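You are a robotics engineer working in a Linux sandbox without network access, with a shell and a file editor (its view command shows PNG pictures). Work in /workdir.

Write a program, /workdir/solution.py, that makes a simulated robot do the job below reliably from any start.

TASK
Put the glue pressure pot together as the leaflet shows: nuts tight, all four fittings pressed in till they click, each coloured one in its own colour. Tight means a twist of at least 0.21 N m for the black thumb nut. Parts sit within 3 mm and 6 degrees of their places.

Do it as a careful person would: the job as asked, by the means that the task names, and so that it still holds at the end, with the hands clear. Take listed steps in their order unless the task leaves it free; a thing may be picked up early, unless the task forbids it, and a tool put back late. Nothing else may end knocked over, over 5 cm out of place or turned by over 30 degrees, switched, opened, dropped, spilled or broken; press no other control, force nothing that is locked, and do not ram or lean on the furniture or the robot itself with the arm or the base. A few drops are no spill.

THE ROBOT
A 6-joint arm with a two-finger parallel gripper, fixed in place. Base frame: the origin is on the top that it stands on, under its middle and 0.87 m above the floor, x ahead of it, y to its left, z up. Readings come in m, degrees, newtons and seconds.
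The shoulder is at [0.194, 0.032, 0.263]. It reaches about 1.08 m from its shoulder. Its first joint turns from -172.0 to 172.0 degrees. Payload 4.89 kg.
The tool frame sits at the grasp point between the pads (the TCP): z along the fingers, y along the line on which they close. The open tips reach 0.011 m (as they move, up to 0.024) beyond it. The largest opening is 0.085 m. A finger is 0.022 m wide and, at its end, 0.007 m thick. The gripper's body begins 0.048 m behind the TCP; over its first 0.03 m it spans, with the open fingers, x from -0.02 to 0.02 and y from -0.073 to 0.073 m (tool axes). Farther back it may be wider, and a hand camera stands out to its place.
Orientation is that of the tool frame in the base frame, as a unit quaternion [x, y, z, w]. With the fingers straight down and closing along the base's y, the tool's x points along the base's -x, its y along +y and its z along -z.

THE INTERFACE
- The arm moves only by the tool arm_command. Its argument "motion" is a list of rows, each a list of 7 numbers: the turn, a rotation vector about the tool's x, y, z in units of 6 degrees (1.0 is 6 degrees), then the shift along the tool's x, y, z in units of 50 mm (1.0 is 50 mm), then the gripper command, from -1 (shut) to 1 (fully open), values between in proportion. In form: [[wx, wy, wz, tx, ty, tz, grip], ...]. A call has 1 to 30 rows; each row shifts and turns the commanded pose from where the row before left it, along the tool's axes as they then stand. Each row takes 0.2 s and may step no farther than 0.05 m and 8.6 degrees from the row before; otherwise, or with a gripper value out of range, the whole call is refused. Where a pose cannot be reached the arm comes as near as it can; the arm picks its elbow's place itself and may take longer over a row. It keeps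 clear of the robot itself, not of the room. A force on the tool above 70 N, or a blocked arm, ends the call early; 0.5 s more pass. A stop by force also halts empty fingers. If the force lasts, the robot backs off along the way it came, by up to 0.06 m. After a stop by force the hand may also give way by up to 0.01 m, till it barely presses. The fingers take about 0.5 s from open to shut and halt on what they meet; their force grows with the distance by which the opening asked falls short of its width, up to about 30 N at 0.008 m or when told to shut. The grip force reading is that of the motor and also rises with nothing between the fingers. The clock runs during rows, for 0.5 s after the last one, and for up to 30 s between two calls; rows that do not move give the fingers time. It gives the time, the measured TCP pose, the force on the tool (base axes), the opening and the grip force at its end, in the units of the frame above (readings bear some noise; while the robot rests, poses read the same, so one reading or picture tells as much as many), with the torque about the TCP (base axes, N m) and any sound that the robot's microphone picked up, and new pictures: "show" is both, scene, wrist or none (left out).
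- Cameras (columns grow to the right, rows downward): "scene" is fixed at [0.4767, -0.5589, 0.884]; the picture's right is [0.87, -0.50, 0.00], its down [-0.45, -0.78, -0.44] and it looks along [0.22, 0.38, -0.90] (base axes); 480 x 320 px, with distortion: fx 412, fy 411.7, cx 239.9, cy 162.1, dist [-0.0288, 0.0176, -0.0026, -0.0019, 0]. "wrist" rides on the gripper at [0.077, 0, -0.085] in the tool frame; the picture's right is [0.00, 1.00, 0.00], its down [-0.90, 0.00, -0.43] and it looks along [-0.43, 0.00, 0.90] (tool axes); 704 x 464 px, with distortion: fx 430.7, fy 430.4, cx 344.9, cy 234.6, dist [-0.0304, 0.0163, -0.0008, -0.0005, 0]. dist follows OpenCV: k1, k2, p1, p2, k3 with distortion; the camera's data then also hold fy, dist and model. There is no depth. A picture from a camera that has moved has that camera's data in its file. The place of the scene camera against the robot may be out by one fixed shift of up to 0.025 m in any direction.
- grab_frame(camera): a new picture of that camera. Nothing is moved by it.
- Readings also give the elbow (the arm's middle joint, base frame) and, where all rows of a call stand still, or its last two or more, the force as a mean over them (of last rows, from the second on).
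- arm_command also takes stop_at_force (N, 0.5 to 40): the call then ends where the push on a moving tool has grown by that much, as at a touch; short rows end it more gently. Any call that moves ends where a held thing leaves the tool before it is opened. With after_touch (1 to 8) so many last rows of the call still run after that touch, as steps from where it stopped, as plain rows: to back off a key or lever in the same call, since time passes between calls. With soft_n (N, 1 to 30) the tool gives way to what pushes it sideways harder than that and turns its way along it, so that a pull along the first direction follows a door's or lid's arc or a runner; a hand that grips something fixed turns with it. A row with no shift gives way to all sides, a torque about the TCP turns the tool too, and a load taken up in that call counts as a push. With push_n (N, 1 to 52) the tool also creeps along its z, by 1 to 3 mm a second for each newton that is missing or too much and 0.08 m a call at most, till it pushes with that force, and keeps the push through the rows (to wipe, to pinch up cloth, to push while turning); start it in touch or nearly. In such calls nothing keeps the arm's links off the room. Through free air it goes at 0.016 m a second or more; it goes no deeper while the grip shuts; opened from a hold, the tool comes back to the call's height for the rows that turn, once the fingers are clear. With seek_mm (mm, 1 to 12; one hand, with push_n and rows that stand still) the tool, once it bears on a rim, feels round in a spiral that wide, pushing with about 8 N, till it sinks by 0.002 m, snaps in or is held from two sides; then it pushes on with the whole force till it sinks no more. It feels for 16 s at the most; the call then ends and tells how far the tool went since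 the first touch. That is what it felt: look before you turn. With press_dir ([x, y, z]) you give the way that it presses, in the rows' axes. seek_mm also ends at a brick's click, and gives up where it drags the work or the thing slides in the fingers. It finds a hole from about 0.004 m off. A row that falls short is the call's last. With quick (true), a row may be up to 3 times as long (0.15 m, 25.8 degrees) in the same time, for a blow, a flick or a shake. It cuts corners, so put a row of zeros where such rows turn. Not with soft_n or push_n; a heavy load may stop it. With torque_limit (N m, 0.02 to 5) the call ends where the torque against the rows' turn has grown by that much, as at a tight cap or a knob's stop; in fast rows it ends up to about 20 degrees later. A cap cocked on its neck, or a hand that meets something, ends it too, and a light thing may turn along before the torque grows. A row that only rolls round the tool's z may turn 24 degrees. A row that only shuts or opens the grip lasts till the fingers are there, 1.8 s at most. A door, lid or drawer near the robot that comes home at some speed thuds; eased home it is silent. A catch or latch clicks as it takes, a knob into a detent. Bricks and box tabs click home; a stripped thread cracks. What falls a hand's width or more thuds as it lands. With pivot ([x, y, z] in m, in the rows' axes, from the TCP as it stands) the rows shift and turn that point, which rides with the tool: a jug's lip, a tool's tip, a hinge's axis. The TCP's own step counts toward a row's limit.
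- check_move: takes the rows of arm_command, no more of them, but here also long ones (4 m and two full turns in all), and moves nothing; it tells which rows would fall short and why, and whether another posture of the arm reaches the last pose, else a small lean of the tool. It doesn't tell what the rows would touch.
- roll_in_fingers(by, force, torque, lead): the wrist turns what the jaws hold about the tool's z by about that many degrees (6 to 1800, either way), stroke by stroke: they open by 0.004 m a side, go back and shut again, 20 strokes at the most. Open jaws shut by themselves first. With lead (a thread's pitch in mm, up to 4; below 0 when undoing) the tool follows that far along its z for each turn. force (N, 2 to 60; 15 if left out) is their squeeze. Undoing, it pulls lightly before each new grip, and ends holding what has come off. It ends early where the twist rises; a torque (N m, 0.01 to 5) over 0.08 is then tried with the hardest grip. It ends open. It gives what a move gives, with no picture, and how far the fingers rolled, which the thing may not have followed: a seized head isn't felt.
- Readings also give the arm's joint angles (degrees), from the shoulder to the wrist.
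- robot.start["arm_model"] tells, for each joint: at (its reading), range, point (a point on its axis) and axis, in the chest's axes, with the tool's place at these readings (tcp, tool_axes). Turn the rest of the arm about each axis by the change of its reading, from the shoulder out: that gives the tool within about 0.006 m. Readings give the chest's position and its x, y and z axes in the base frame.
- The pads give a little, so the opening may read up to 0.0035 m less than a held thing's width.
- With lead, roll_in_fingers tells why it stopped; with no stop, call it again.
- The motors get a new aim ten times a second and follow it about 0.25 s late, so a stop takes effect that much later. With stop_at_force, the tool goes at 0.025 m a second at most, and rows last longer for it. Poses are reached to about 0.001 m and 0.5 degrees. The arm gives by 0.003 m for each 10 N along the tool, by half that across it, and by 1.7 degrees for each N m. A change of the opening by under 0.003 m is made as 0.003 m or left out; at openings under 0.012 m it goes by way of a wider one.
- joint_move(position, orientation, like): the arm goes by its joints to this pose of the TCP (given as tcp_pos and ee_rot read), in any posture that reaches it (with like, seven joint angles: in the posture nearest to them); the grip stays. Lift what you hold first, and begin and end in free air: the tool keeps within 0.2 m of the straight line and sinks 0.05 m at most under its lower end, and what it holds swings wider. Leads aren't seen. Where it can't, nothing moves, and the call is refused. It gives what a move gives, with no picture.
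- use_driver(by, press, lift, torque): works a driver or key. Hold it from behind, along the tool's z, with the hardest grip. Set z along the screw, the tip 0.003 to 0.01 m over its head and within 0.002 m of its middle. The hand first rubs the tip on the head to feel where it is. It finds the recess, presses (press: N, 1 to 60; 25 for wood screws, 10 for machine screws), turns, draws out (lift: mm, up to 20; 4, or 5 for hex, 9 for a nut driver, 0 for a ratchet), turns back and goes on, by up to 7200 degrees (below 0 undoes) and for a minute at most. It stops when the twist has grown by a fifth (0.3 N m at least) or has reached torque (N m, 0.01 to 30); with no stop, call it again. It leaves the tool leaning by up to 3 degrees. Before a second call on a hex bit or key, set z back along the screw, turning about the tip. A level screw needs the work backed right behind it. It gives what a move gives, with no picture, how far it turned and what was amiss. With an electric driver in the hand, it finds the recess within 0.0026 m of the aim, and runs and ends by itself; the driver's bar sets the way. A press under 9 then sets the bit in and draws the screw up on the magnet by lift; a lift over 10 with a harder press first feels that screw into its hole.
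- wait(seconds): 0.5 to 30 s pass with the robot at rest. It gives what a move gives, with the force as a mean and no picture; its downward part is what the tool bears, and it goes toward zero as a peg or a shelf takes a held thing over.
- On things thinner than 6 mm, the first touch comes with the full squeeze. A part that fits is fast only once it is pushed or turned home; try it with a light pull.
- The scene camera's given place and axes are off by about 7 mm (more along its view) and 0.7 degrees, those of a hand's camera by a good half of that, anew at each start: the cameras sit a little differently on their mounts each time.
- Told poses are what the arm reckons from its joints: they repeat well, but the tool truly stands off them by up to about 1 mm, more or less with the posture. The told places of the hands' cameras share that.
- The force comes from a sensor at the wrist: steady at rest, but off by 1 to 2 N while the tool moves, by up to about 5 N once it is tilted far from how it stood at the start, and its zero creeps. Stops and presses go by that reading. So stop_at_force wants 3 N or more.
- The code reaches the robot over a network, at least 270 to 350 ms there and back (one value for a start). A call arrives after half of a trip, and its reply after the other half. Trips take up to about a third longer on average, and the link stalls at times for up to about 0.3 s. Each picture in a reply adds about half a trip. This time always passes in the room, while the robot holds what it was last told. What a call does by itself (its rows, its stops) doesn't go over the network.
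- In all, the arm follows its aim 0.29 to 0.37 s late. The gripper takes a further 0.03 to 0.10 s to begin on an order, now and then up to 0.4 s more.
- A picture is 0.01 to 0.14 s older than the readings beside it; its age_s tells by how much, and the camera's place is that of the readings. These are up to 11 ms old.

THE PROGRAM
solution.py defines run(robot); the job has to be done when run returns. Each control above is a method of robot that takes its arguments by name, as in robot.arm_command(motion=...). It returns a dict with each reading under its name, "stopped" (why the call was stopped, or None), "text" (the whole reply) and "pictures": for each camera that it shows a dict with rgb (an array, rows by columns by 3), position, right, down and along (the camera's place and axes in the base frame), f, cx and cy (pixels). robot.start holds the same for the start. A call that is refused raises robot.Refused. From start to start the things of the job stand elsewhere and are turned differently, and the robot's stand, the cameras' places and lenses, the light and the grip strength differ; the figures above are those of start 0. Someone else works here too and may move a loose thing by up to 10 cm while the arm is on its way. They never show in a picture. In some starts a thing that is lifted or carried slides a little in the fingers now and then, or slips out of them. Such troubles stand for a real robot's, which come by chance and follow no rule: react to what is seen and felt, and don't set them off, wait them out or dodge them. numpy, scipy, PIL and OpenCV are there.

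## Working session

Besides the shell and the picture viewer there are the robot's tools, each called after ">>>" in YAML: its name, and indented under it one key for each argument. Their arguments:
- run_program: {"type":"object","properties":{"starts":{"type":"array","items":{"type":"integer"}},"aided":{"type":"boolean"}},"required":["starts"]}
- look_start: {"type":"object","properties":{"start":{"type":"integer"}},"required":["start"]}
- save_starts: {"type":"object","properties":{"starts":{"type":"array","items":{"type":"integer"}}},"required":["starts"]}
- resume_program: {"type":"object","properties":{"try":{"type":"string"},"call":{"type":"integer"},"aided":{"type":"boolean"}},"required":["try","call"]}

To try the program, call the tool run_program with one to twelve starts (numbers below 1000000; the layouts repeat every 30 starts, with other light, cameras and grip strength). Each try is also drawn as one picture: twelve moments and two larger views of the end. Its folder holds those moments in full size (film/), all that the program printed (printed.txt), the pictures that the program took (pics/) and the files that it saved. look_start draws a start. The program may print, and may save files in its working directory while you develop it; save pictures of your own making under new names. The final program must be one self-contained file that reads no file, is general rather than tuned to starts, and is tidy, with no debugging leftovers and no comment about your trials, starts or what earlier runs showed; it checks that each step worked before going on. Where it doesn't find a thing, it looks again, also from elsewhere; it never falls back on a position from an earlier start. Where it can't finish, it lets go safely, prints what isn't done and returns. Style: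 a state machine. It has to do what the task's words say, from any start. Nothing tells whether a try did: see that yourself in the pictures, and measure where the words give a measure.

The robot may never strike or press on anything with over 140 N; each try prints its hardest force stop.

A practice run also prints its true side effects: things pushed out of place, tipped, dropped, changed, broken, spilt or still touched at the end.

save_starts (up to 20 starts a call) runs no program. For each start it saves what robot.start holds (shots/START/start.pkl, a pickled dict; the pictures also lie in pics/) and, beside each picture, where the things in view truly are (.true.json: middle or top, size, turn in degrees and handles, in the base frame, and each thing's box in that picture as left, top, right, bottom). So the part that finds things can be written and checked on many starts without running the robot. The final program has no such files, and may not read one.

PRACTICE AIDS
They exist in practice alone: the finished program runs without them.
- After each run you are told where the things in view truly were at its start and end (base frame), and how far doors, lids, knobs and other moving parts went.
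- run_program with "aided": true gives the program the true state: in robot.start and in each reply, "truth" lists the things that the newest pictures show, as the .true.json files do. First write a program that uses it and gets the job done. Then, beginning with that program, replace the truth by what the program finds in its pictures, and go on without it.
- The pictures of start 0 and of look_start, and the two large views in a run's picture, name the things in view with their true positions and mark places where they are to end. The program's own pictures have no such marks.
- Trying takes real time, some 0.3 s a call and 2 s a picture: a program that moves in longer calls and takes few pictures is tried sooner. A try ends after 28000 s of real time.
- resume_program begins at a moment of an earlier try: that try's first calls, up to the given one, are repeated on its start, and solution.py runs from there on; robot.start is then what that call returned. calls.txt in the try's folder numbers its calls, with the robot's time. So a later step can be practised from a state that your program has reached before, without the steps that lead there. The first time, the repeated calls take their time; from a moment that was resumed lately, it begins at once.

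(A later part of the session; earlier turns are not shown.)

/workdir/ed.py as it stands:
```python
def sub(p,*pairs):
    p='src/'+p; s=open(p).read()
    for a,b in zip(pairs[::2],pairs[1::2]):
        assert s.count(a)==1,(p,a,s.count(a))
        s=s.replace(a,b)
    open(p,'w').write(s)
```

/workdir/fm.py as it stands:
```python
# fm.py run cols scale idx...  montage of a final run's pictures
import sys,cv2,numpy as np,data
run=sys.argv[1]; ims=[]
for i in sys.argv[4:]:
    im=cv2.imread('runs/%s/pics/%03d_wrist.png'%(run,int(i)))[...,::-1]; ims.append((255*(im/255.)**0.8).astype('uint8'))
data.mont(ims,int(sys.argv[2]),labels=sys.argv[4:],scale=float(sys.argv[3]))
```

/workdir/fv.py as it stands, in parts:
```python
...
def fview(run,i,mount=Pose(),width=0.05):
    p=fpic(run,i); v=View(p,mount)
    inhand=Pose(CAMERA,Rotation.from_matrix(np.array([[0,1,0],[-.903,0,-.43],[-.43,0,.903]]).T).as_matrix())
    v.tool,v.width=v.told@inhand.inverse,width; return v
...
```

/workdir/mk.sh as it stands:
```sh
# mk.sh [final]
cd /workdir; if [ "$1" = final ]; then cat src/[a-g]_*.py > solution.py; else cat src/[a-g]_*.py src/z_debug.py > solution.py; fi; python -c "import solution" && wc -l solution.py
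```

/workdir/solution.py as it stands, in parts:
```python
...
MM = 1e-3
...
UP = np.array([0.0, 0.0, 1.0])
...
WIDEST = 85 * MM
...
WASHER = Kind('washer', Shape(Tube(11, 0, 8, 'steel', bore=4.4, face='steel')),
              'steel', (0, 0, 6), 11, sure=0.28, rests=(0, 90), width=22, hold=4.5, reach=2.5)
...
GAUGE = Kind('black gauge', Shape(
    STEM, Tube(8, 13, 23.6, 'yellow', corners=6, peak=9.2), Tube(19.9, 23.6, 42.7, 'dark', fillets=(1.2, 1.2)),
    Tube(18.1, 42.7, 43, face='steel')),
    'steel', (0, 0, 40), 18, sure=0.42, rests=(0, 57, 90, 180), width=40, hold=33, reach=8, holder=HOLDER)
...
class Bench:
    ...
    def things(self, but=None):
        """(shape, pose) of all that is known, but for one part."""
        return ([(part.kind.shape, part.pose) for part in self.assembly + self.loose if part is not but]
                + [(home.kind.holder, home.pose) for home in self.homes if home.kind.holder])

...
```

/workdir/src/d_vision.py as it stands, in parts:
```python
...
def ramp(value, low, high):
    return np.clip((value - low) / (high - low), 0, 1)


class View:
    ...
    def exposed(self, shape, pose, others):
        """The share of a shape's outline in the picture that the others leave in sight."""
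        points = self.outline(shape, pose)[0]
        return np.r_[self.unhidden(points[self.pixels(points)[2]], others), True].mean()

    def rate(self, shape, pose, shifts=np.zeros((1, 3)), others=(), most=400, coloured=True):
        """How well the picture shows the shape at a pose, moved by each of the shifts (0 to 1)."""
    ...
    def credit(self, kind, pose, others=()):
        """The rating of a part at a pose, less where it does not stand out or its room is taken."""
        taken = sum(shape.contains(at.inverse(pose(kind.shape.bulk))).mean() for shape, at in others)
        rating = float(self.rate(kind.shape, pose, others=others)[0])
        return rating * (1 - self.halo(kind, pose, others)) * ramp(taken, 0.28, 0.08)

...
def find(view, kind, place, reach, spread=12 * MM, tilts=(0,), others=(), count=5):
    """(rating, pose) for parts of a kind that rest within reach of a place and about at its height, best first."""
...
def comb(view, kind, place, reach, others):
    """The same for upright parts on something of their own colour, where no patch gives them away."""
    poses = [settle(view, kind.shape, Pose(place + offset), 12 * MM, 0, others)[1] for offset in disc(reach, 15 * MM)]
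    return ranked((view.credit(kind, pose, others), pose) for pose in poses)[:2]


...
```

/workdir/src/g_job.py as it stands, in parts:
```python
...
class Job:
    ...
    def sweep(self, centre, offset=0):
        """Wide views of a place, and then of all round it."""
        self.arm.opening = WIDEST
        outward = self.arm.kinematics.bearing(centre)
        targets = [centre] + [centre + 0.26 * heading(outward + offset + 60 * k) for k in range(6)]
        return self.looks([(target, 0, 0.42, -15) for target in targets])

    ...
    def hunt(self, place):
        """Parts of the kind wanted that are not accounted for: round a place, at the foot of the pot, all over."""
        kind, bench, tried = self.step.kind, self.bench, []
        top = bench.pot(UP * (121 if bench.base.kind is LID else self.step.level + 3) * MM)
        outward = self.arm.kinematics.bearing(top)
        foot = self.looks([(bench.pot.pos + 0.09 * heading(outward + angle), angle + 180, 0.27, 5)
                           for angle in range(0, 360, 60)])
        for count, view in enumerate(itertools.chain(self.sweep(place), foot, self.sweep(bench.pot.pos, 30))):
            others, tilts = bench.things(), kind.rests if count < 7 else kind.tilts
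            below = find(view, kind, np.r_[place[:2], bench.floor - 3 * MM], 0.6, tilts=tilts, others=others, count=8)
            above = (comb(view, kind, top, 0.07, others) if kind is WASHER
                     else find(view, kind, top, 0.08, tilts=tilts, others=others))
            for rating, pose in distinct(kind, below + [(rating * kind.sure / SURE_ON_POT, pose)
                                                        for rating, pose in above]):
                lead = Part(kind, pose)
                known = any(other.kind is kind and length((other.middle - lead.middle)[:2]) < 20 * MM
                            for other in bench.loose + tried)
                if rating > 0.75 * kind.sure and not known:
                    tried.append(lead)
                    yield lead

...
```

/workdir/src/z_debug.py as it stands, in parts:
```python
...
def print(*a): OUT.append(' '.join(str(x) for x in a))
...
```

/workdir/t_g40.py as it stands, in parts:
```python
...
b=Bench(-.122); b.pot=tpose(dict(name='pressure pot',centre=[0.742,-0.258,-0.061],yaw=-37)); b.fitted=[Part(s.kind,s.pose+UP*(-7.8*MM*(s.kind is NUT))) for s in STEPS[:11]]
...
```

```bash
cd /workdir && export OMP_NUM_THREADS=1 OPENBLAS_NUM_THREADS=1 && timeout 550 python t_home.py $(ls runs/0{19,20,21,22,23}_*/log.pkl | cut -d/ -f2); cat tmp/false_new.txt
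```

```text
strainer        n 33 sure 0.35 raw 0.61 0.64 0.70 | old 0.60 0.63 0.67 | new 0.61 0.64 0.70
gasket          n 34 sure 0.25 raw 0.85 0.85 0.86 | old 0.85 0.85 0.86 | new 0.85 0.85 0.86
lid             n 33 sure 0.25 raw 0.76 0.80 0.83 | old 0.76 0.80 0.83 | new 0.76 0.80 0.83
washer          n108 sure 0.28 raw 0.38 0.42 0.77 | old 0.38 0.42 0.76 | new 0.69 0.74 0.77
thumb nut       n 77 sure 0.38 raw 0.68 0.70 0.72 | old 0.68 0.69 0.72 | new 0.68 0.70 0.72
riser pipe      n 28 sure 0.30 raw 0.60 0.62 0.64 | old 0.59 0.61 0.64 | new 0.60 0.62 0.64
blue regulator  n 29 sure 0.30 raw 0.62 0.63 0.67 | old 0.62 0.63 0.67 | new 0.62 0.63 0.67
black gauge     n 29 sure 0.42 raw 0.84 0.86 0.88 | old 0.61 0.72 0.84 | new 0.84 0.86 0.88
red valve       n 29 sure 0.28 raw 0.68 0.69 0.73 | old 0.68 0.69 0.73 | new 0.68 0.69 0.73
21_start10 31 strainer r0.55 ov0.08 t75 rad 6 z 3 e8 old 0.00
21_start10 35 strainer r0.16 ov0.00 t61 rad 31 z 106 e108 old 0.20
21_start10 41 strainer r0.19 ov0.00 t107 rad 17 z 101 e96 old 0.24
21_start10 50 strainer r0.00 ov0.06 t75 rad 10 z 5 e10 old 0.00
21_start10 68 strainer r0.47 ov0.03 t73 rad 6 z 7 e5 old 0.00
21_start10 83 strainer r0.05 ov0.05 t134 rad 70 z 17 e75 old 0.00
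21_start10 88 strainer r0.48 ov0.06 t147 rad 6 z 1 e8 old 0.00
21_start10 95 strainer r0.10 ov0.06 t21 rad 67 z 3 e72 old 0.00
21_start10 101 strainer r0.26 ov0.17 t60 rad 13 z -5 e10 old 0.18
21_start10 110 strainer r0.45 ov0.06 t74 rad 9 z 5 e5 old 0.32
21_start10 113 strainer r0.27 ov0.17 t74 rad 12 z -2 e15 old 0.24
21_start10 120 strainer r0.02 ov0.25 t0 rad 53 z -8 e59 old 0.00
21_start10 127 strainer r0.03 ov0.25 t14 rad 51 z -5 e49 old 0.00
21_start10 133 strainer r0.17 ov0.08 t28 rad 64 z 2 e60 old 0.00
21_start10 162 strainer r0.45 ov0.06 t118 rad 13 z 2 e9 old 0.00
21_start10 186 gasket r0.83 ov0.00 t51 rad 105 z 6 e0 old 0.18
21_start10 195 gasket r0.00 ov0.38 t0 rad 6 z 4 e121 old 0.00
21_start10 211 gasket r0.82 ov0.00 t51 rad 105 z 7 e0 old 0.24
21_start10 217 gasket r0.60 ov0.02 t49 rad 105 z 9 e1 old 0.33
21_start10 335 washer r0.18 ov0.00 t0 rad 92 z -0 e1 old 0.18
21_start10 340 washer r0.00 ov0.60 t28 rad 78 z 111 e133 old 0.32
21_start10 355 washer r0.17 ov0.00 t46 rad 107 z 121 e74 old 0.14
21_start10 393 washer r0.23 ov0.00 t86 rad 75 z 93 e65 old 0.13
21_start10 402 washer r0.21 ov0.02 t69 rad 86 z 125 e144 old 0.39
21_start10 434 washer r0.18 ov0.00 t89 rad 94 z 128 e60 old 0.13
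21_start10 439 washer r0.17 ov0.00 t15 rad 116 z 121 e146 old 0.14
21_start10 458 washer r0.29 ov0.00 t90 rad 63 z 65 e80 old 0.14
21_start11 32 strainer r0.71 ov0.00 t0 rad 122 z -1 e0 old 0.78
21_start11 80 washer r0.80 ov0.00 t0 rad 124 z -0 e1 old 0.72
21_start11 104 washer r0.78 ov0.00 t0 rad 106 z -1 e0 old 0.69
21_start11 246 regulator r0.57 ov0.00 t87 rad 105 z -1 e1 old 0.54
21_start11 299 gauge r0.88 ov0.00 t0 rad 124 z -1 e0 old 0.87
21_start11 311 gauge r0.19 ov0.05 t109 rad 56 z 2 e177 old 0.00
21_start11 317 gauge r0.03 ov0.05 t129 rad 60 z 4 e89 old 0.03
21_start11 332 gauge r0.63 ov0.00 t92 rad 121 z -2 e1 old 0.58
21_start12 38 strainer r0.55 ov0.00 t89 rad 99 z -1 e1 old 0.39
21_start12 111 washer r0.67 ov0.00 t0 rad 97 z -0 e1 old 0.67
21_start12 406 regulator r0.54 ov0.00 t87 rad 117 z 1 e2 old 0.59
21_start19 33 strainer r0.78 ov0.00 t0 rad 16 z 18 e9 old 0.00
21_start19 37 strainer r0.37 ov0.15 t30 rad 57 z -5 e46 old 0.00
21_start19 42 strainer r0.58 ov0.00 t22 rad 4 z 15 e13 old 0.00
21_start19 55 strainer r0.27 ov0.07 t50 rad 29 z 24 e28 old 0.00
21_start19 62 strainer r0.80 ov0.00 t13 rad 24 z 18 e3 old 0.00
21_start19 68 strainer r0.05 ov0.08 t15 rad 69 z -23 e90 old
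21_start19 84 strainer r0.12 ov0.08 t23 rad 65 z 10 e54 old 0.00
21_start19 92 strainer r0.08 ov0.13 t26 rad 61 z 4 e60 old 0.00
21_start19 110 strainer r0.12 ov0.07 t14 rad 69 z -18 e78 old 0.00
21_start19 114 strainer r0.00 ov0.03 t30 rad 75 z 5 e76 old 0.00
21_start19 120 strainer r0.00 ov0.18 t45 rad 28 z -3 e50 old 0.00
21_start19 134 strainer r0.14 ov0.00 t68 rad 185 z -3 e210 old 0.00
21_start19 137 strainer r0.08 ov0.08 t147 rad 64 z 10 e59 old 0.00
21_start19 151 strainer r0.05 ov0.02 t133 rad 78 z 11 e75 old 0.01
21_start19 160 strainer r0.18 ov0.02 t104 rad 33 z 99 e76 old 0.24
21_start19 179 strainer r0.00 ov0.00 t95 rad 85 z 7 e70 old 0.00
21_start19 185 strainer r0.01 ov0.26 t0 rad 50 z -8 e51 old 0.00
21_start5 82 washer r0.58 ov0.00 t0 rad 104 z -0 e1 old 0.58
21_start5 121 washer r0.75 ov0.07 t0 rad 56 z 120 e0 old 0.36
21_start5 125 washer r0.00 ov0.68 t29 rad 77 z 109 e130 old 0.36
21_start5 139 washer r0.00 ov0.00 t0 rad 117 z 18 e140 old 0.00
21_start5 163 washer r0.00 ov0.00 t0 rad 81 z 17 e107 old 0.00
21_start5 181 washer r0.23 ov0.00 t89 rad 87 z 123 e111 old 0.14
21_start5 188 washer r0.21 ov0.04 t82 rad 80 z 119 e133 old 0.39
21_start5 200 washer r0.00 ov0.00 t0 rad 109 z 18 e129 old 0.00
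21_start5 207 washer r0.27 ov0.00 t95 rad 63 z 67 e71 old 0.42
21_start5 247 washer r0.23 ov0.00 t85 rad 75 z 93 e85 old 0.14
21_start5 301 gauge r0.00 ov0.10 t30 rad 33 z 5 e237 old 0.00
21_start5 305 gauge r0.27 ov0.00 t30 rad 51 z 123 e267 old 0.09
21_start5 323 gauge r0.08 ov0.13 t148 rad 61 z 3  old 0.11
21_start7 176 nut r0.21 ov0.00 t108 rad 98 z 102 e49 old 0.08
21_start7 179 nut r0.25 ov0.07 t115 rad 69 z 95 e114 old 0.30
21_start7 184 nut r0.09 ov0.04 t153 rad 66 z 13 e61 old 0.13
21_start7 189 nut r0.70 ov0.00 t180 rad 84 z 0 e1 old 0.48
21_start7 338 gauge r0.00 ov0.04 t35 rad 78 z -18 e88 old
```

```bash
cd /workdir && export OMP_NUM_THREADS=1 OPENBLAS_NUM_THREADS=1 && python - <<'EOF'
from ed import sub
sub('d_vision.py','''less where it does not stand out or its room is taken."""''','''less where it hardly shows, does not stand out or its room is taken."""''',
'''        rating = float(self.rate(kind.shape, pose, others=others)[0])
''','''        rating = self.rate(kind.shape, pose, others=others)[0] * ramp(self.exposed(kind.shape, pose, others), 0.05, 0.3)
''')
sub('g_job.py','''        for count, view in enumerate(itertools.chain(self.sweep(place), foot, self.sweep(bench.pot.pos, 30))):
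            others, tilts = bench.things(), kind.rests if count < 7 else kind.tilts
            below = find(view, kind, np.r_[place[:2], bench.floor - 3 * MM], 0.6, tilts=tilts, others=others, count=8)
''','''        for number, view in enumerate(itertools.chain(self.sweep(place), foot, self.sweep(bench.pot.pos, 30))):
            others, (tilts, count) = bench.things(), (kind.rests, 8) if number < 7 else (kind.tilts, 12)
            below = find(view, kind, np.r_[place[:2], bench.floor - 3 * MM], 0.6, 12 * MM, tilts, others, count)
''')
EOF
cat >> t_g40.py <<'EOF'
v=fview(run,305,M,WIDEST); print('behind',find(v,GAUGE,b.pot(UP*.121),0.08,tilts=GAUGE.rests,others=others), comb(v,WASHER,b.pot(UP*.121),0.07,others)[0][0])
EOF
python t_g40.py | tail -3 | cut -c1-300; sh mk.sh final; awk 'length>120' solution.py; cp -r src bak/src_027
```

```text
[(np.float64(0.1), array([ 0.739, -0.31 , -0.107]), 0), (np.float64(0.05), array([ 0.766, -0.816, -0.115]), 57), (np.float64(0.05), array([ 0.775, -0.306, -0.113]), 57), (np.float64(0.05), array([ 1.056, -0.291, -0.1  ]), 91), (np.float64(0.03), array([ 1.019, -0.303, -0.101]), 0), (np.float64(0.0),
[(np.float64(0.27), array([ 0.768, -0.268,  0.008]), 54), (np.float64(0.14), array([ 0.762, -0.335,  0.011]), 0), (np.float64(0.11), array([ 0.796, -0.246,  0.016]), 90)]
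behind [] 0.0
1773 solution.py
```

>>> run_program:
  starts: [48,49,50,51,52,53,54,55]

```text
start 48: the program ran to its end; ended at 1383 s after 236 calls; force stops 0; side effects: none; picture: runs/027_start48/film.png
truly, at the start (base frame, m): pressure pot middle [0.724, -0.247, -0.061], turned -24.0 degrees; glue strainer middle [0.851, -0.354, -0.084], turned -46.0 degrees; lid gasket middle [0.977, -0.419, -0.118], turned -46.0 degrees; pressure pot lid middle [0.544, 0.029, -0.107], turned -45.0 degrees; thick washer middle [0.584, -0.12, -0.118], turned -45.0 degrees; thick washer middle [0.628, -0.076, -0.118], turned -45.0 degrees; thick washer middle [0.672, -0.032, -0.118], turned -45.0 degrees; black thumb nut middle [0.405, -0.033, -0.113], turned -45.0 degrees; black thumb nut middle [0.453, -0.081, -0.113], turned -45.0 degrees; black thumb nut middle [0.501, -0.129, -0.113], turned -45.0 degrees; blue air regulator middle [0.793, -0.416, -0.089], turned -46.0 degrees; black pressure gauge middle [0.852, -0.477, -0.097], turned -46.0 degrees; red safety valve middle [0.912, -0.538, -0.095], turned -46.0 degrees; brass riser pipe middle [0.912, -0.294, -0.068], turned -46.0 degrees; lid board middle [0.536, -0.03, -0.126], turned -45.0 degrees
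truly, at the end (base frame, m): pressure pot middle [0.722, -0.246, -0.061], turned -23.0 degrees; lid gasket middle [0.719, -0.255, -0.021], turned 24.0 degrees; pressure pot lid middle [0.723, -0.243, -0.002], turned -23.0 degrees; thick washer middle [0.749, -0.185, -0.005], turned -39.0 degrees; thick washer middle [0.643, -0.263, -0.005], turned 22.0 degrees; thick washer middle [0.764, -0.315, -0.005], turned -37.0 degrees; black thumb nut middle [0.764, -0.316, 0.007], turned -21.0 degrees; black thumb nut middle [0.643, -0.263, 0.007], turned -29.0 degrees; black thumb nut middle [0.749, -0.185, 0.007], turned -12.0 degrees; blue air regulator middle [0.694, -0.222, 0.014], turned -52.0 degrees; black pressure gauge middle [0.703, -0.291, 0.006], turned -23.0 degrees; red safety valve middle [0.758, -0.249, 0.008], turned -22.0 degrees; brass riser pipe middle [0.718, -0.254, -0.005], turned -23.0 degrees; pressure pot leaflet middle [0.917, -0.022, 0.003], turned -42.0 degrees; fittings board middle [0.914, -0.418, -0.111], turned -46.0 degrees; lid board middle [0.536, -0.03, -0.126], turned -45.0 degrees
The pressure pot is put together.

start 49: the program ran to its end; ended at 1624 s after 280 calls; force stops 0; side effects: none; picture: runs/027_start49/film.png
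truly, at the start (base frame, m): pressure pot middle [0.744, -0.222, -0.061], turned -22.0 degrees; glue strainer middle [0.854, -0.348, -0.084], turned -45.0 degrees; lid gasket middle [0.982, -0.411, -0.118], turned -45.0 degrees; pressure pot lid middle [0.532, 0.028, -0.107], turned -40.0 degrees; thick washer middle [0.583, -0.117, -0.118], turned -40.0 degrees; thick washer middle [0.624, -0.07, -0.118], turned -40.0 degrees; thick washer middle [0.664, -0.022, -0.118], turned -40.0 degrees; black thumb nut middle [0.398, -0.044, -0.113], turned -40.0 degrees; black thumb nut middle [0.45, -0.088, -0.113], turned -40.0 degrees; black thumb nut middle [0.502, -0.133, -0.113], turned -40.0 degrees; blue air regulator middle [0.798, -0.411, -0.089], turned -45.0 degrees; black pressure gauge middle [0.858, -0.471, -0.097], turned -45.0 degrees; red safety valve middle [0.918, -0.532, -0.095], turned -45.0 degrees; brass riser pipe middle [0.914, -0.288, -0.068], turned -45.0 degrees; lid board middle [0.528, -0.03, -0.126], turned -40.0 degrees
truly, at the end (base frame, m): pressure pot middle [0.742, -0.222, -0.061], turned -23.0 degrees; lid gasket middle [0.739, -0.231, -0.021], turned 23.0 degrees; pressure pot lid middle [0.742, -0.219, -0.002], turned -23.0 degrees; black thumb nut middle [0.784, -0.291, 0.007], turned -32.0 degrees; black thumb nut middle [0.663, -0.24, 0.007], turned -43.0 degrees; black thumb nut middle [0.768, -0.16, 0.007], turned 26.0 degrees; blue air regulator middle [0.713, -0.199, 0.014], turned -52.0 degrees; black pressure gauge middle [0.722, -0.267, 0.006], turned -26.0 degrees; red safety valve middle [0.777, -0.226, 0.008], turned -23.0 degrees; brass riser pipe middle [0.737, -0.231, -0.005], turned -24.0 degrees; pressure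 pot leaflet middle [0.955, 0.01, 0.003], turned -40.0 degrees; fittings board middle [0.918, -0.411, -0.111], turned -45.0 degrees
APPROACH: the thumb nut is not where it was
TIGHTEN: a nut did not stay tight
The pressure pot is put together.

start 50: the program ran to its end; ended at 1406 s after 239 calls; force stops 0; side effects: none; picture: runs/027_start50/film.png
truly, at the start (base frame, m): pressure pot middle [0.708, -0.225, -0.061], turned -14.0 degrees; glue strainer middle [0.854, -0.348, -0.084], turned -45.0 degrees; lid gasket middle [0.982, -0.411, -0.118], turned -45.0 degrees; pressure pot lid middle [0.544, 0.029, -0.107], turned -45.0 degrees; thick washer middle [0.584, -0.12, -0.118], turned -45.0 degrees; thick washer middle [0.628, -0.076, -0.118], turned -45.0 degrees; thick washer middle [0.672, -0.032, -0.118], turned -45.0 degrees; black thumb nut middle [0.405, -0.033, -0.113], turned -45.0 degrees; black thumb nut middle [0.453, -0.081, -0.113], turned -45.0 degrees; black thumb nut middle [0.501, -0.129, -0.113], turned -45.0 degrees; blue air regulator middle [0.798, -0.411, -0.089], turned -45.0 degrees; black pressure gauge middle [0.858, -0.471, -0.097], turned -45.0 degrees; red safety valve middle [0.918, -0.532, -0.095], turned -45.0 degrees; brass riser pipe middle [0.914, -0.288, -0.068], turned -45.0 degrees; pressure pot leaflet middle [0.843, 0.045, 0.003], turned -49.0 degrees; lid board middle [0.536, -0.03, -0.126], turned -45.0 degrees
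truly, at the end (base frame, m): pressure pot middle [0.705, -0.223, -0.061], turned -15.0 degrees; lid gasket middle [0.703, -0.233, -0.021], turned 18.0 degrees; pressure pot lid middle [0.706, -0.222, -0.002], turned -15.0 degrees; black thumb nut middle [0.757, -0.286, 0.007], turned -19.0 degrees; black thumb nut middle [0.63, -0.252, 0.007], turned -17.0 degrees; black thumb nut middle [0.723, -0.159, 0.007], turned -28.0 degrees; blue air regulator middle [0.675, -0.205, 0.014], turned -43.0 degrees; black pressure gauge middle [0.693, -0.272, 0.006], turned -13.0 degrees; red safety valve middle [0.742, -0.223, 0.008], turned -17.0 degrees; brass riser pipe middle [0.703, -0.233, -0.005], turned -75.0 degrees; pressure pot leaflet middle [0.843, 0.045, 0.003], turned -49.0 degrees; fittings board middle [0.918, -0.411, -0.111], turned -45.0 degrees; lid board middle [0.536, -0.03, -0.126], turned -45.0 degrees
The pressure pot is put together.

start 51: the program ran to its end; ended at 1443 s after 253 calls; force stops 0; side effects: none; picture: runs/027_start51/film.png
truly, at the start (base frame, m): pressure pot middle [0.732, -0.198, -0.061], turned -62.0 degrees; glue strainer middle [0.854, -0.348, -0.084], turned -45.0 degrees; lid gasket middle [0.982, -0.411, -0.118], turned -45.0 degrees; pressure pot lid middle [0.544, 0.029, -0.107], turned -45.0 degrees; thick washer middle [0.584, -0.12, -0.118], turned -45.0 degrees; thick washer middle [0.628, -0.076, -0.118], turned -45.0 degrees; thick washer middle [0.672, -0.032, -0.118], turned -45.0 degrees; black thumb nut middle [0.405, -0.033, -0.113], turned -45.0 degrees; black thumb nut middle [0.453, -0.081, -0.113], turned -45.0 degrees; black thumb nut middle [0.501, -0.129, -0.113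], turned -45.0 degrees; blue air regulator middle [0.798, -0.411, -0.089], turned -45.0 degrees; black pressure gauge middle [0.858, -0.471, -0.097], turned -45.0 degrees; red safety valve middle [0.918, -0.532, -0.095], turned -45.0 degrees; brass riser pipe middle [0.914, -0.288, -0.068], turned -45.0 degrees
truly, at the end (base frame, m): pressure pot middle [0.735, -0.197, -0.061], turned -64.0 degrees; lid gasket middle [0.726, -0.202, -0.021], turned 30.0 degrees; pressure pot lid middle [0.737, -0.197, -0.002], turned -64.0 degrees; black thumb nut middle [0.722, -0.277, 0.007], turned -4.0 degrees; black thumb nut middle [0.663, -0.16, 0.007], turned -2.0 degrees; black thumb nut middle [0.794, -0.168, 0.007], turned -10.0 degrees; blue air regulator middle [0.729, -0.162, 0.014], turned -64.0 degrees; black pressure gauge middle [0.69, -0.22, 0.006], turned -60.0 degrees; red safety valve middle [0.759, -0.224, 0.008], turned -63.0 degrees; brass riser pipe middle [0.726, -0.202, -0.005], turned -63.0 degrees; pressure pot leaflet middle [0.874, 0.067, 0.003], turned -53.0 degrees; fittings board middle [0.918, -0.411, -0.111], turned -45.0 degrees; lid board middle [0.536, -0.03, -0.126], turned -45.0 degrees
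APPROACH: the washer is not where it was
The pressure pot is put together.

start 52: the program ran to its end; ended at 1361 s after 234 calls; force stops 0; side effects: none; picture: runs/027_start52/film.png
truly, at the start (base frame, m): pressure pot middle [0.711, -0.207, -0.061], turned -58.0 degrees; glue strainer middle [0.852, -0.348, -0.084], turned -44.0 degrees; lid gasket middle [0.981, -0.408, -0.118], turned -44.0 degrees; pressure pot lid middle [0.544, 0.029, -0.107], turned -45.0 degrees; thick washer middle [0.584, -0.12, -0.118], turned -45.0 degrees; thick washer middle [0.628, -0.076, -0.118], turned -45.0 degrees; thick washer middle [0.672, -0.032, -0.118], turned -45.0 degrees; black thumb nut middle [0.405, -0.033, -0.113], turned -45.0 degrees; black thumb nut middle [0.453, -0.081, -0.113], turned -45.0 degrees; black thumb nut middle [0.501, -0.129, -0.113], turned -45.0 degrees; blue air regulator middle [0.797, -0.412, -0.089], turned -44.0 degrees; black pressure gauge middle [0.858, -0.471, -0.097], turned -44.0 degrees; red safety valve middle [0.92, -0.53, -0.095], turned -44.0 degrees; brass riser pipe middle [0.911, -0.286, -0.068], turned -44.0 degrees
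truly, at the end (base frame, m): pressure pot middle [0.71, -0.207, -0.061], turned -58.0 degrees; pressure pot lid middle [0.712, -0.205, -0.002], turned -58.0 degrees; black thumb nut middle [0.705, -0.287, 0.007], turned -37.0 degrees; black thumb nut middle [0.634, -0.176, 0.007], turned 1.0 degrees; black thumb nut middle [0.766, -0.171, 0.007], turned -11.0 degrees; blue air regulator middle [0.7, -0.171, 0.014], turned -58.0 degrees; black pressure gauge middle [0.668, -0.233, 0.006], turned -52.0 degrees; red safety valve middle [0.737, -0.23, 0.008], turned -58.0 degrees; brass riser pipe middle [0.701, -0.211, -0.005], turned -58.0 degrees; pressure pot leaflet middle [0.889, 0.05, 0.003], turned -54.0 degrees; fittings board middle [0.917, -0.41, -0.111], turned -44.0 degrees; lid board middle [0.536, -0.03, -0.126], turned -45.0 degrees
The pressure pot is put together.

start 53: the program ran to its end; ended at 1873 s after 356 calls; force stops 0; side effects: none; picture: runs/027_start53/film.png
truly, at the start (base frame, m): pressure pot middle [0.747, -0.218, -0.061], turned -34.0 degrees; glue strainer middle [0.848, -0.354, -0.084], turned -43.0 degrees; lid gasket middle [0.977, -0.413, -0.118], turned -43.0 degrees; pressure pot lid middle [0.544, 0.029, -0.107], turned -45.0 degrees; thick washer middle [0.584, -0.12, -0.118], turned -45.0 degrees; thick washer middle [0.628, -0.076, -0.118], turned -45.0 degrees; thick washer middle [0.672, -0.032, -0.118], turned -45.0 degrees; black thumb nut middle [0.405, -0.033, -0.113], turned -45.0 degrees; black thumb nut middle [0.453, -0.081, -0.113], turned -45.0 degrees; black thumb nut middle [0.501, -0.129, -0.113], turned -45.0 degrees; blue air regulator middle [0.793, -0.419, -0.089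], turned -43.0 degrees; black pressure gauge middle [0.856, -0.477, -0.097], turned -43.0 degrees; red safety valve middle [0.918, -0.535, -0.095], turned -43.0 degrees; brass riser pipe middle [0.905, -0.291, -0.068], turned -43.0 degrees; lid board middle [0.536, -0.03, -0.126], turned -45.0 degrees
truly, at the end (base frame, m): pressure pot middle [0.74, -0.228, -0.061], turned -43.0 degrees; lid gasket middle [0.734, -0.235, -0.021], turned 4.0 degrees; pressure pot lid middle [0.742, -0.226, -0.002], turned -43.0 degrees; black thumb nut middle [0.756, -0.308, 0.007], turned -15.0 degrees; black thumb nut middle [0.66, -0.218, 0.007], turned -15.0 degrees; black thumb nut middle [0.786, -0.179, 0.007], turned -18.0 degrees; blue air regulator middle [0.722, -0.196, 0.014], turned -43.0 degrees; black pressure gauge middle [0.706, -0.264, 0.006], turned -45.0 degrees; red safety valve middle [0.773, -0.244, 0.008], turned -43.0 degrees; brass riser pipe middle [0.734, -0.234, -0.005], turned -44.0 degrees; fittings board middle [0.913, -0.415, -0.111], turned -43.0 degrees; pressure pot leaflet middle [0.961, 0.011, 0.003], turned -38.0 degrees
CHECK: the lid does not seem to be in its place
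FIND_POT: the pot is nowhere to be seen
CHECK: the lid does not seem to be in its place
CHECK: the lid does not seem to be in its place
SEAT: the lid does not go in
SEAT: the lid does not go in
RELEASE: the lid has been put down, to be taken anew
SEAT: the lid does not go in
APPROACH: the washer is not where it was
The pressure pot is put together.

start 54: the program ran to its end; ended at 1823 s after 339 calls; force stops 0; side effects: none; picture: runs/027_start54/film.png
truly, at the start (base frame, m): pressure pot middle [0.738, -0.239, -0.061], turned -26.0 degrees; glue strainer middle [0.854, -0.348, -0.084], turned -45.0 degrees; lid gasket middle [0.982, -0.411, -0.118], turned -45.0 degrees; pressure pot lid middle [0.549, 0.027, -0.107], turned -44.0 degrees; thick washer middle [0.591, -0.121, -0.118], turned -44.0 degrees; thick washer middle [0.634, -0.077, -0.118], turned -44.0 degrees; thick washer middle [0.678, -0.032, -0.118], turned -44.0 degrees; black thumb nut middle [0.411, -0.037, -0.113], turned -44.0 degrees; black thumb nut middle [0.46, -0.084, -0.113], turned -44.0 degrees; black thumb nut middle [0.509, -0.132, -0.113], turned -44.0 degrees; blue air regulator middle [0.798, -0.411, -0.089], turned -45.0 degrees; black pressure gauge middle [0.858, -0.471, -0.097], turned -45.0 degrees; red safety valve middle [0.918, -0.532, -0.095], turned -45.0 degrees; brass riser pipe middle [0.914, -0.288, -0.068], turned -45.0 degrees; lid board middle [0.542, -0.031, -0.126], turned -44.0 degrees; pressure pot leaflet middle [0.868, 0.035, 0.003], turned -41.0 degrees
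truly, at the end (base frame, m): pressure pot middle [0.735, -0.244, -0.061], turned -34.0 degrees; lid gasket middle [0.73, -0.252, -0.021], turned 14.0 degrees; pressure pot lid middle [0.737, -0.242, -0.002], turned -34.0 degrees; black thumb nut middle [0.763, -0.32, 0.007], turned -6.0 degrees; black thumb nut middle [0.654, -0.247, 0.007], turned -9.0 degrees; black thumb nut middle [0.772, -0.189, 0.007], turned -9.0 degrees; blue air regulator middle [0.713, -0.216, 0.014], turned -34.0 degrees; black pressure gauge middle [0.708, -0.285, 0.006], turned -38.0 degrees; red safety valve middle [0.77, -0.254, 0.008], turned -34.0 degrees; brass riser pipe middle [0.73, -0.252, -0.005], turned -34.0 degrees; fittings board middle [0.918, -0.412, -0.111], turned -45.0 degrees; pressure pot leaflet middle [0.868, 0.035, 0.003], turned -41.0 degrees
CHECK: the lid does not seem to be in its place
CHECK: the lid does not seem to be in its place
CHECK: the lid does not seem to be in its place
CHECK: the lid does not seem to be in its place
APPROACH: the washer is not where it was
The pressure pot is put together.

start 55: the program ran to its end; ended at 1370 s after 238 calls; force stops 0; side effects: none; picture: runs/027_start55/film.png
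truly, at the start (base frame, m): pressure pot middle [0.733, -0.186, -0.061], turned -42.0 degrees; glue strainer middle [0.836, -0.372, -0.084], turned -41.0 degrees; lid gasket middle [0.968, -0.427, -0.118], turned -41.0 degrees; pressure pot lid middle [0.544, 0.029, -0.107], turned -45.0 degrees; thick washer middle [0.584, -0.12, -0.118], turned -45.0 degrees; thick washer middle [0.628, -0.076, -0.118], turned -45.0 degrees; thick washer middle [0.672, -0.032, -0.118], turned -45.0 degrees; black thumb nut middle [0.405, -0.033, -0.113], turned -45.0 degrees; black thumb nut middle [0.453, -0.081, -0.113], turned -45.0 degrees; black thumb nut middle [0.501, -0.129, -0.113], turned -45.0 degrees; blue air regulator middle [0.784, -0.44, -0.089], turned -41.0 degrees; black pressure gauge middle [0.849, -0.495, -0.097], turned -41.0 degrees; red safety valve middle [0.913, -0.551, -0.095], turned -41.0 degrees; brass riser pipe middle [0.892, -0.308, -0.068], turned -41.0 degrees
truly, at the end (base frame, m): pressure pot middle [0.731, -0.185, -0.061], turned -43.0 degrees; pressure pot lid middle [0.732, -0.183, -0.002], turned -43.0 degrees; black thumb nut middle [0.747, -0.265, 0.007], turned -28.0 degrees; black thumb nut middle [0.651, -0.175, 0.007], turned -17.0 degrees; black thumb nut middle [0.777, -0.136, 0.007], turned -46.0 degrees; blue air regulator middle [0.712, -0.154, 0.014], turned -43.0 degrees; black pressure gauge middle [0.697, -0.222, 0.006], turned -46.0 degrees; red safety valve middle [0.763, -0.201, 0.008], turned -43.0 degrees; brass riser pipe middle [0.724, -0.192, -0.005], turned -43.0 degrees; pressure pot leaflet middle [0.906, 0.042, 0.003], turned -29.0 degrees; fittings board middle [0.904, -0.431, -0.111], turned -41.0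 degrees; lid board middle [0.536, -0.03, -0.126], turned -45.0 degrees
The pressure pot is put together.
```

```bash
cd /workdir; for s in 53 54; do ls runs/027_start$s/pics | grep wrist.png | cut -c1-3 | awk '$1>58 && $1<135' | tr '\n' ' '; echo; done; python fm.py 027_start54 4 0.45 $(ls runs/027_start54/pics | grep wrist.png | cut -c1-3 | awk '$1>60' | head -20)
```

```text
059 061 062 063 068 069 077 078 079 082 083 084 086 087 088 089 092 093 096 097 098 099 104 105 112 113 114 117 118 119 120 123 124 128 130 
059 061 062 063 068 069 077 078 079 082 083 084 086 088 089 091 092 097 098 105 106 107 110 111 113 114 116 117 121 123 129 130 132 134 
```

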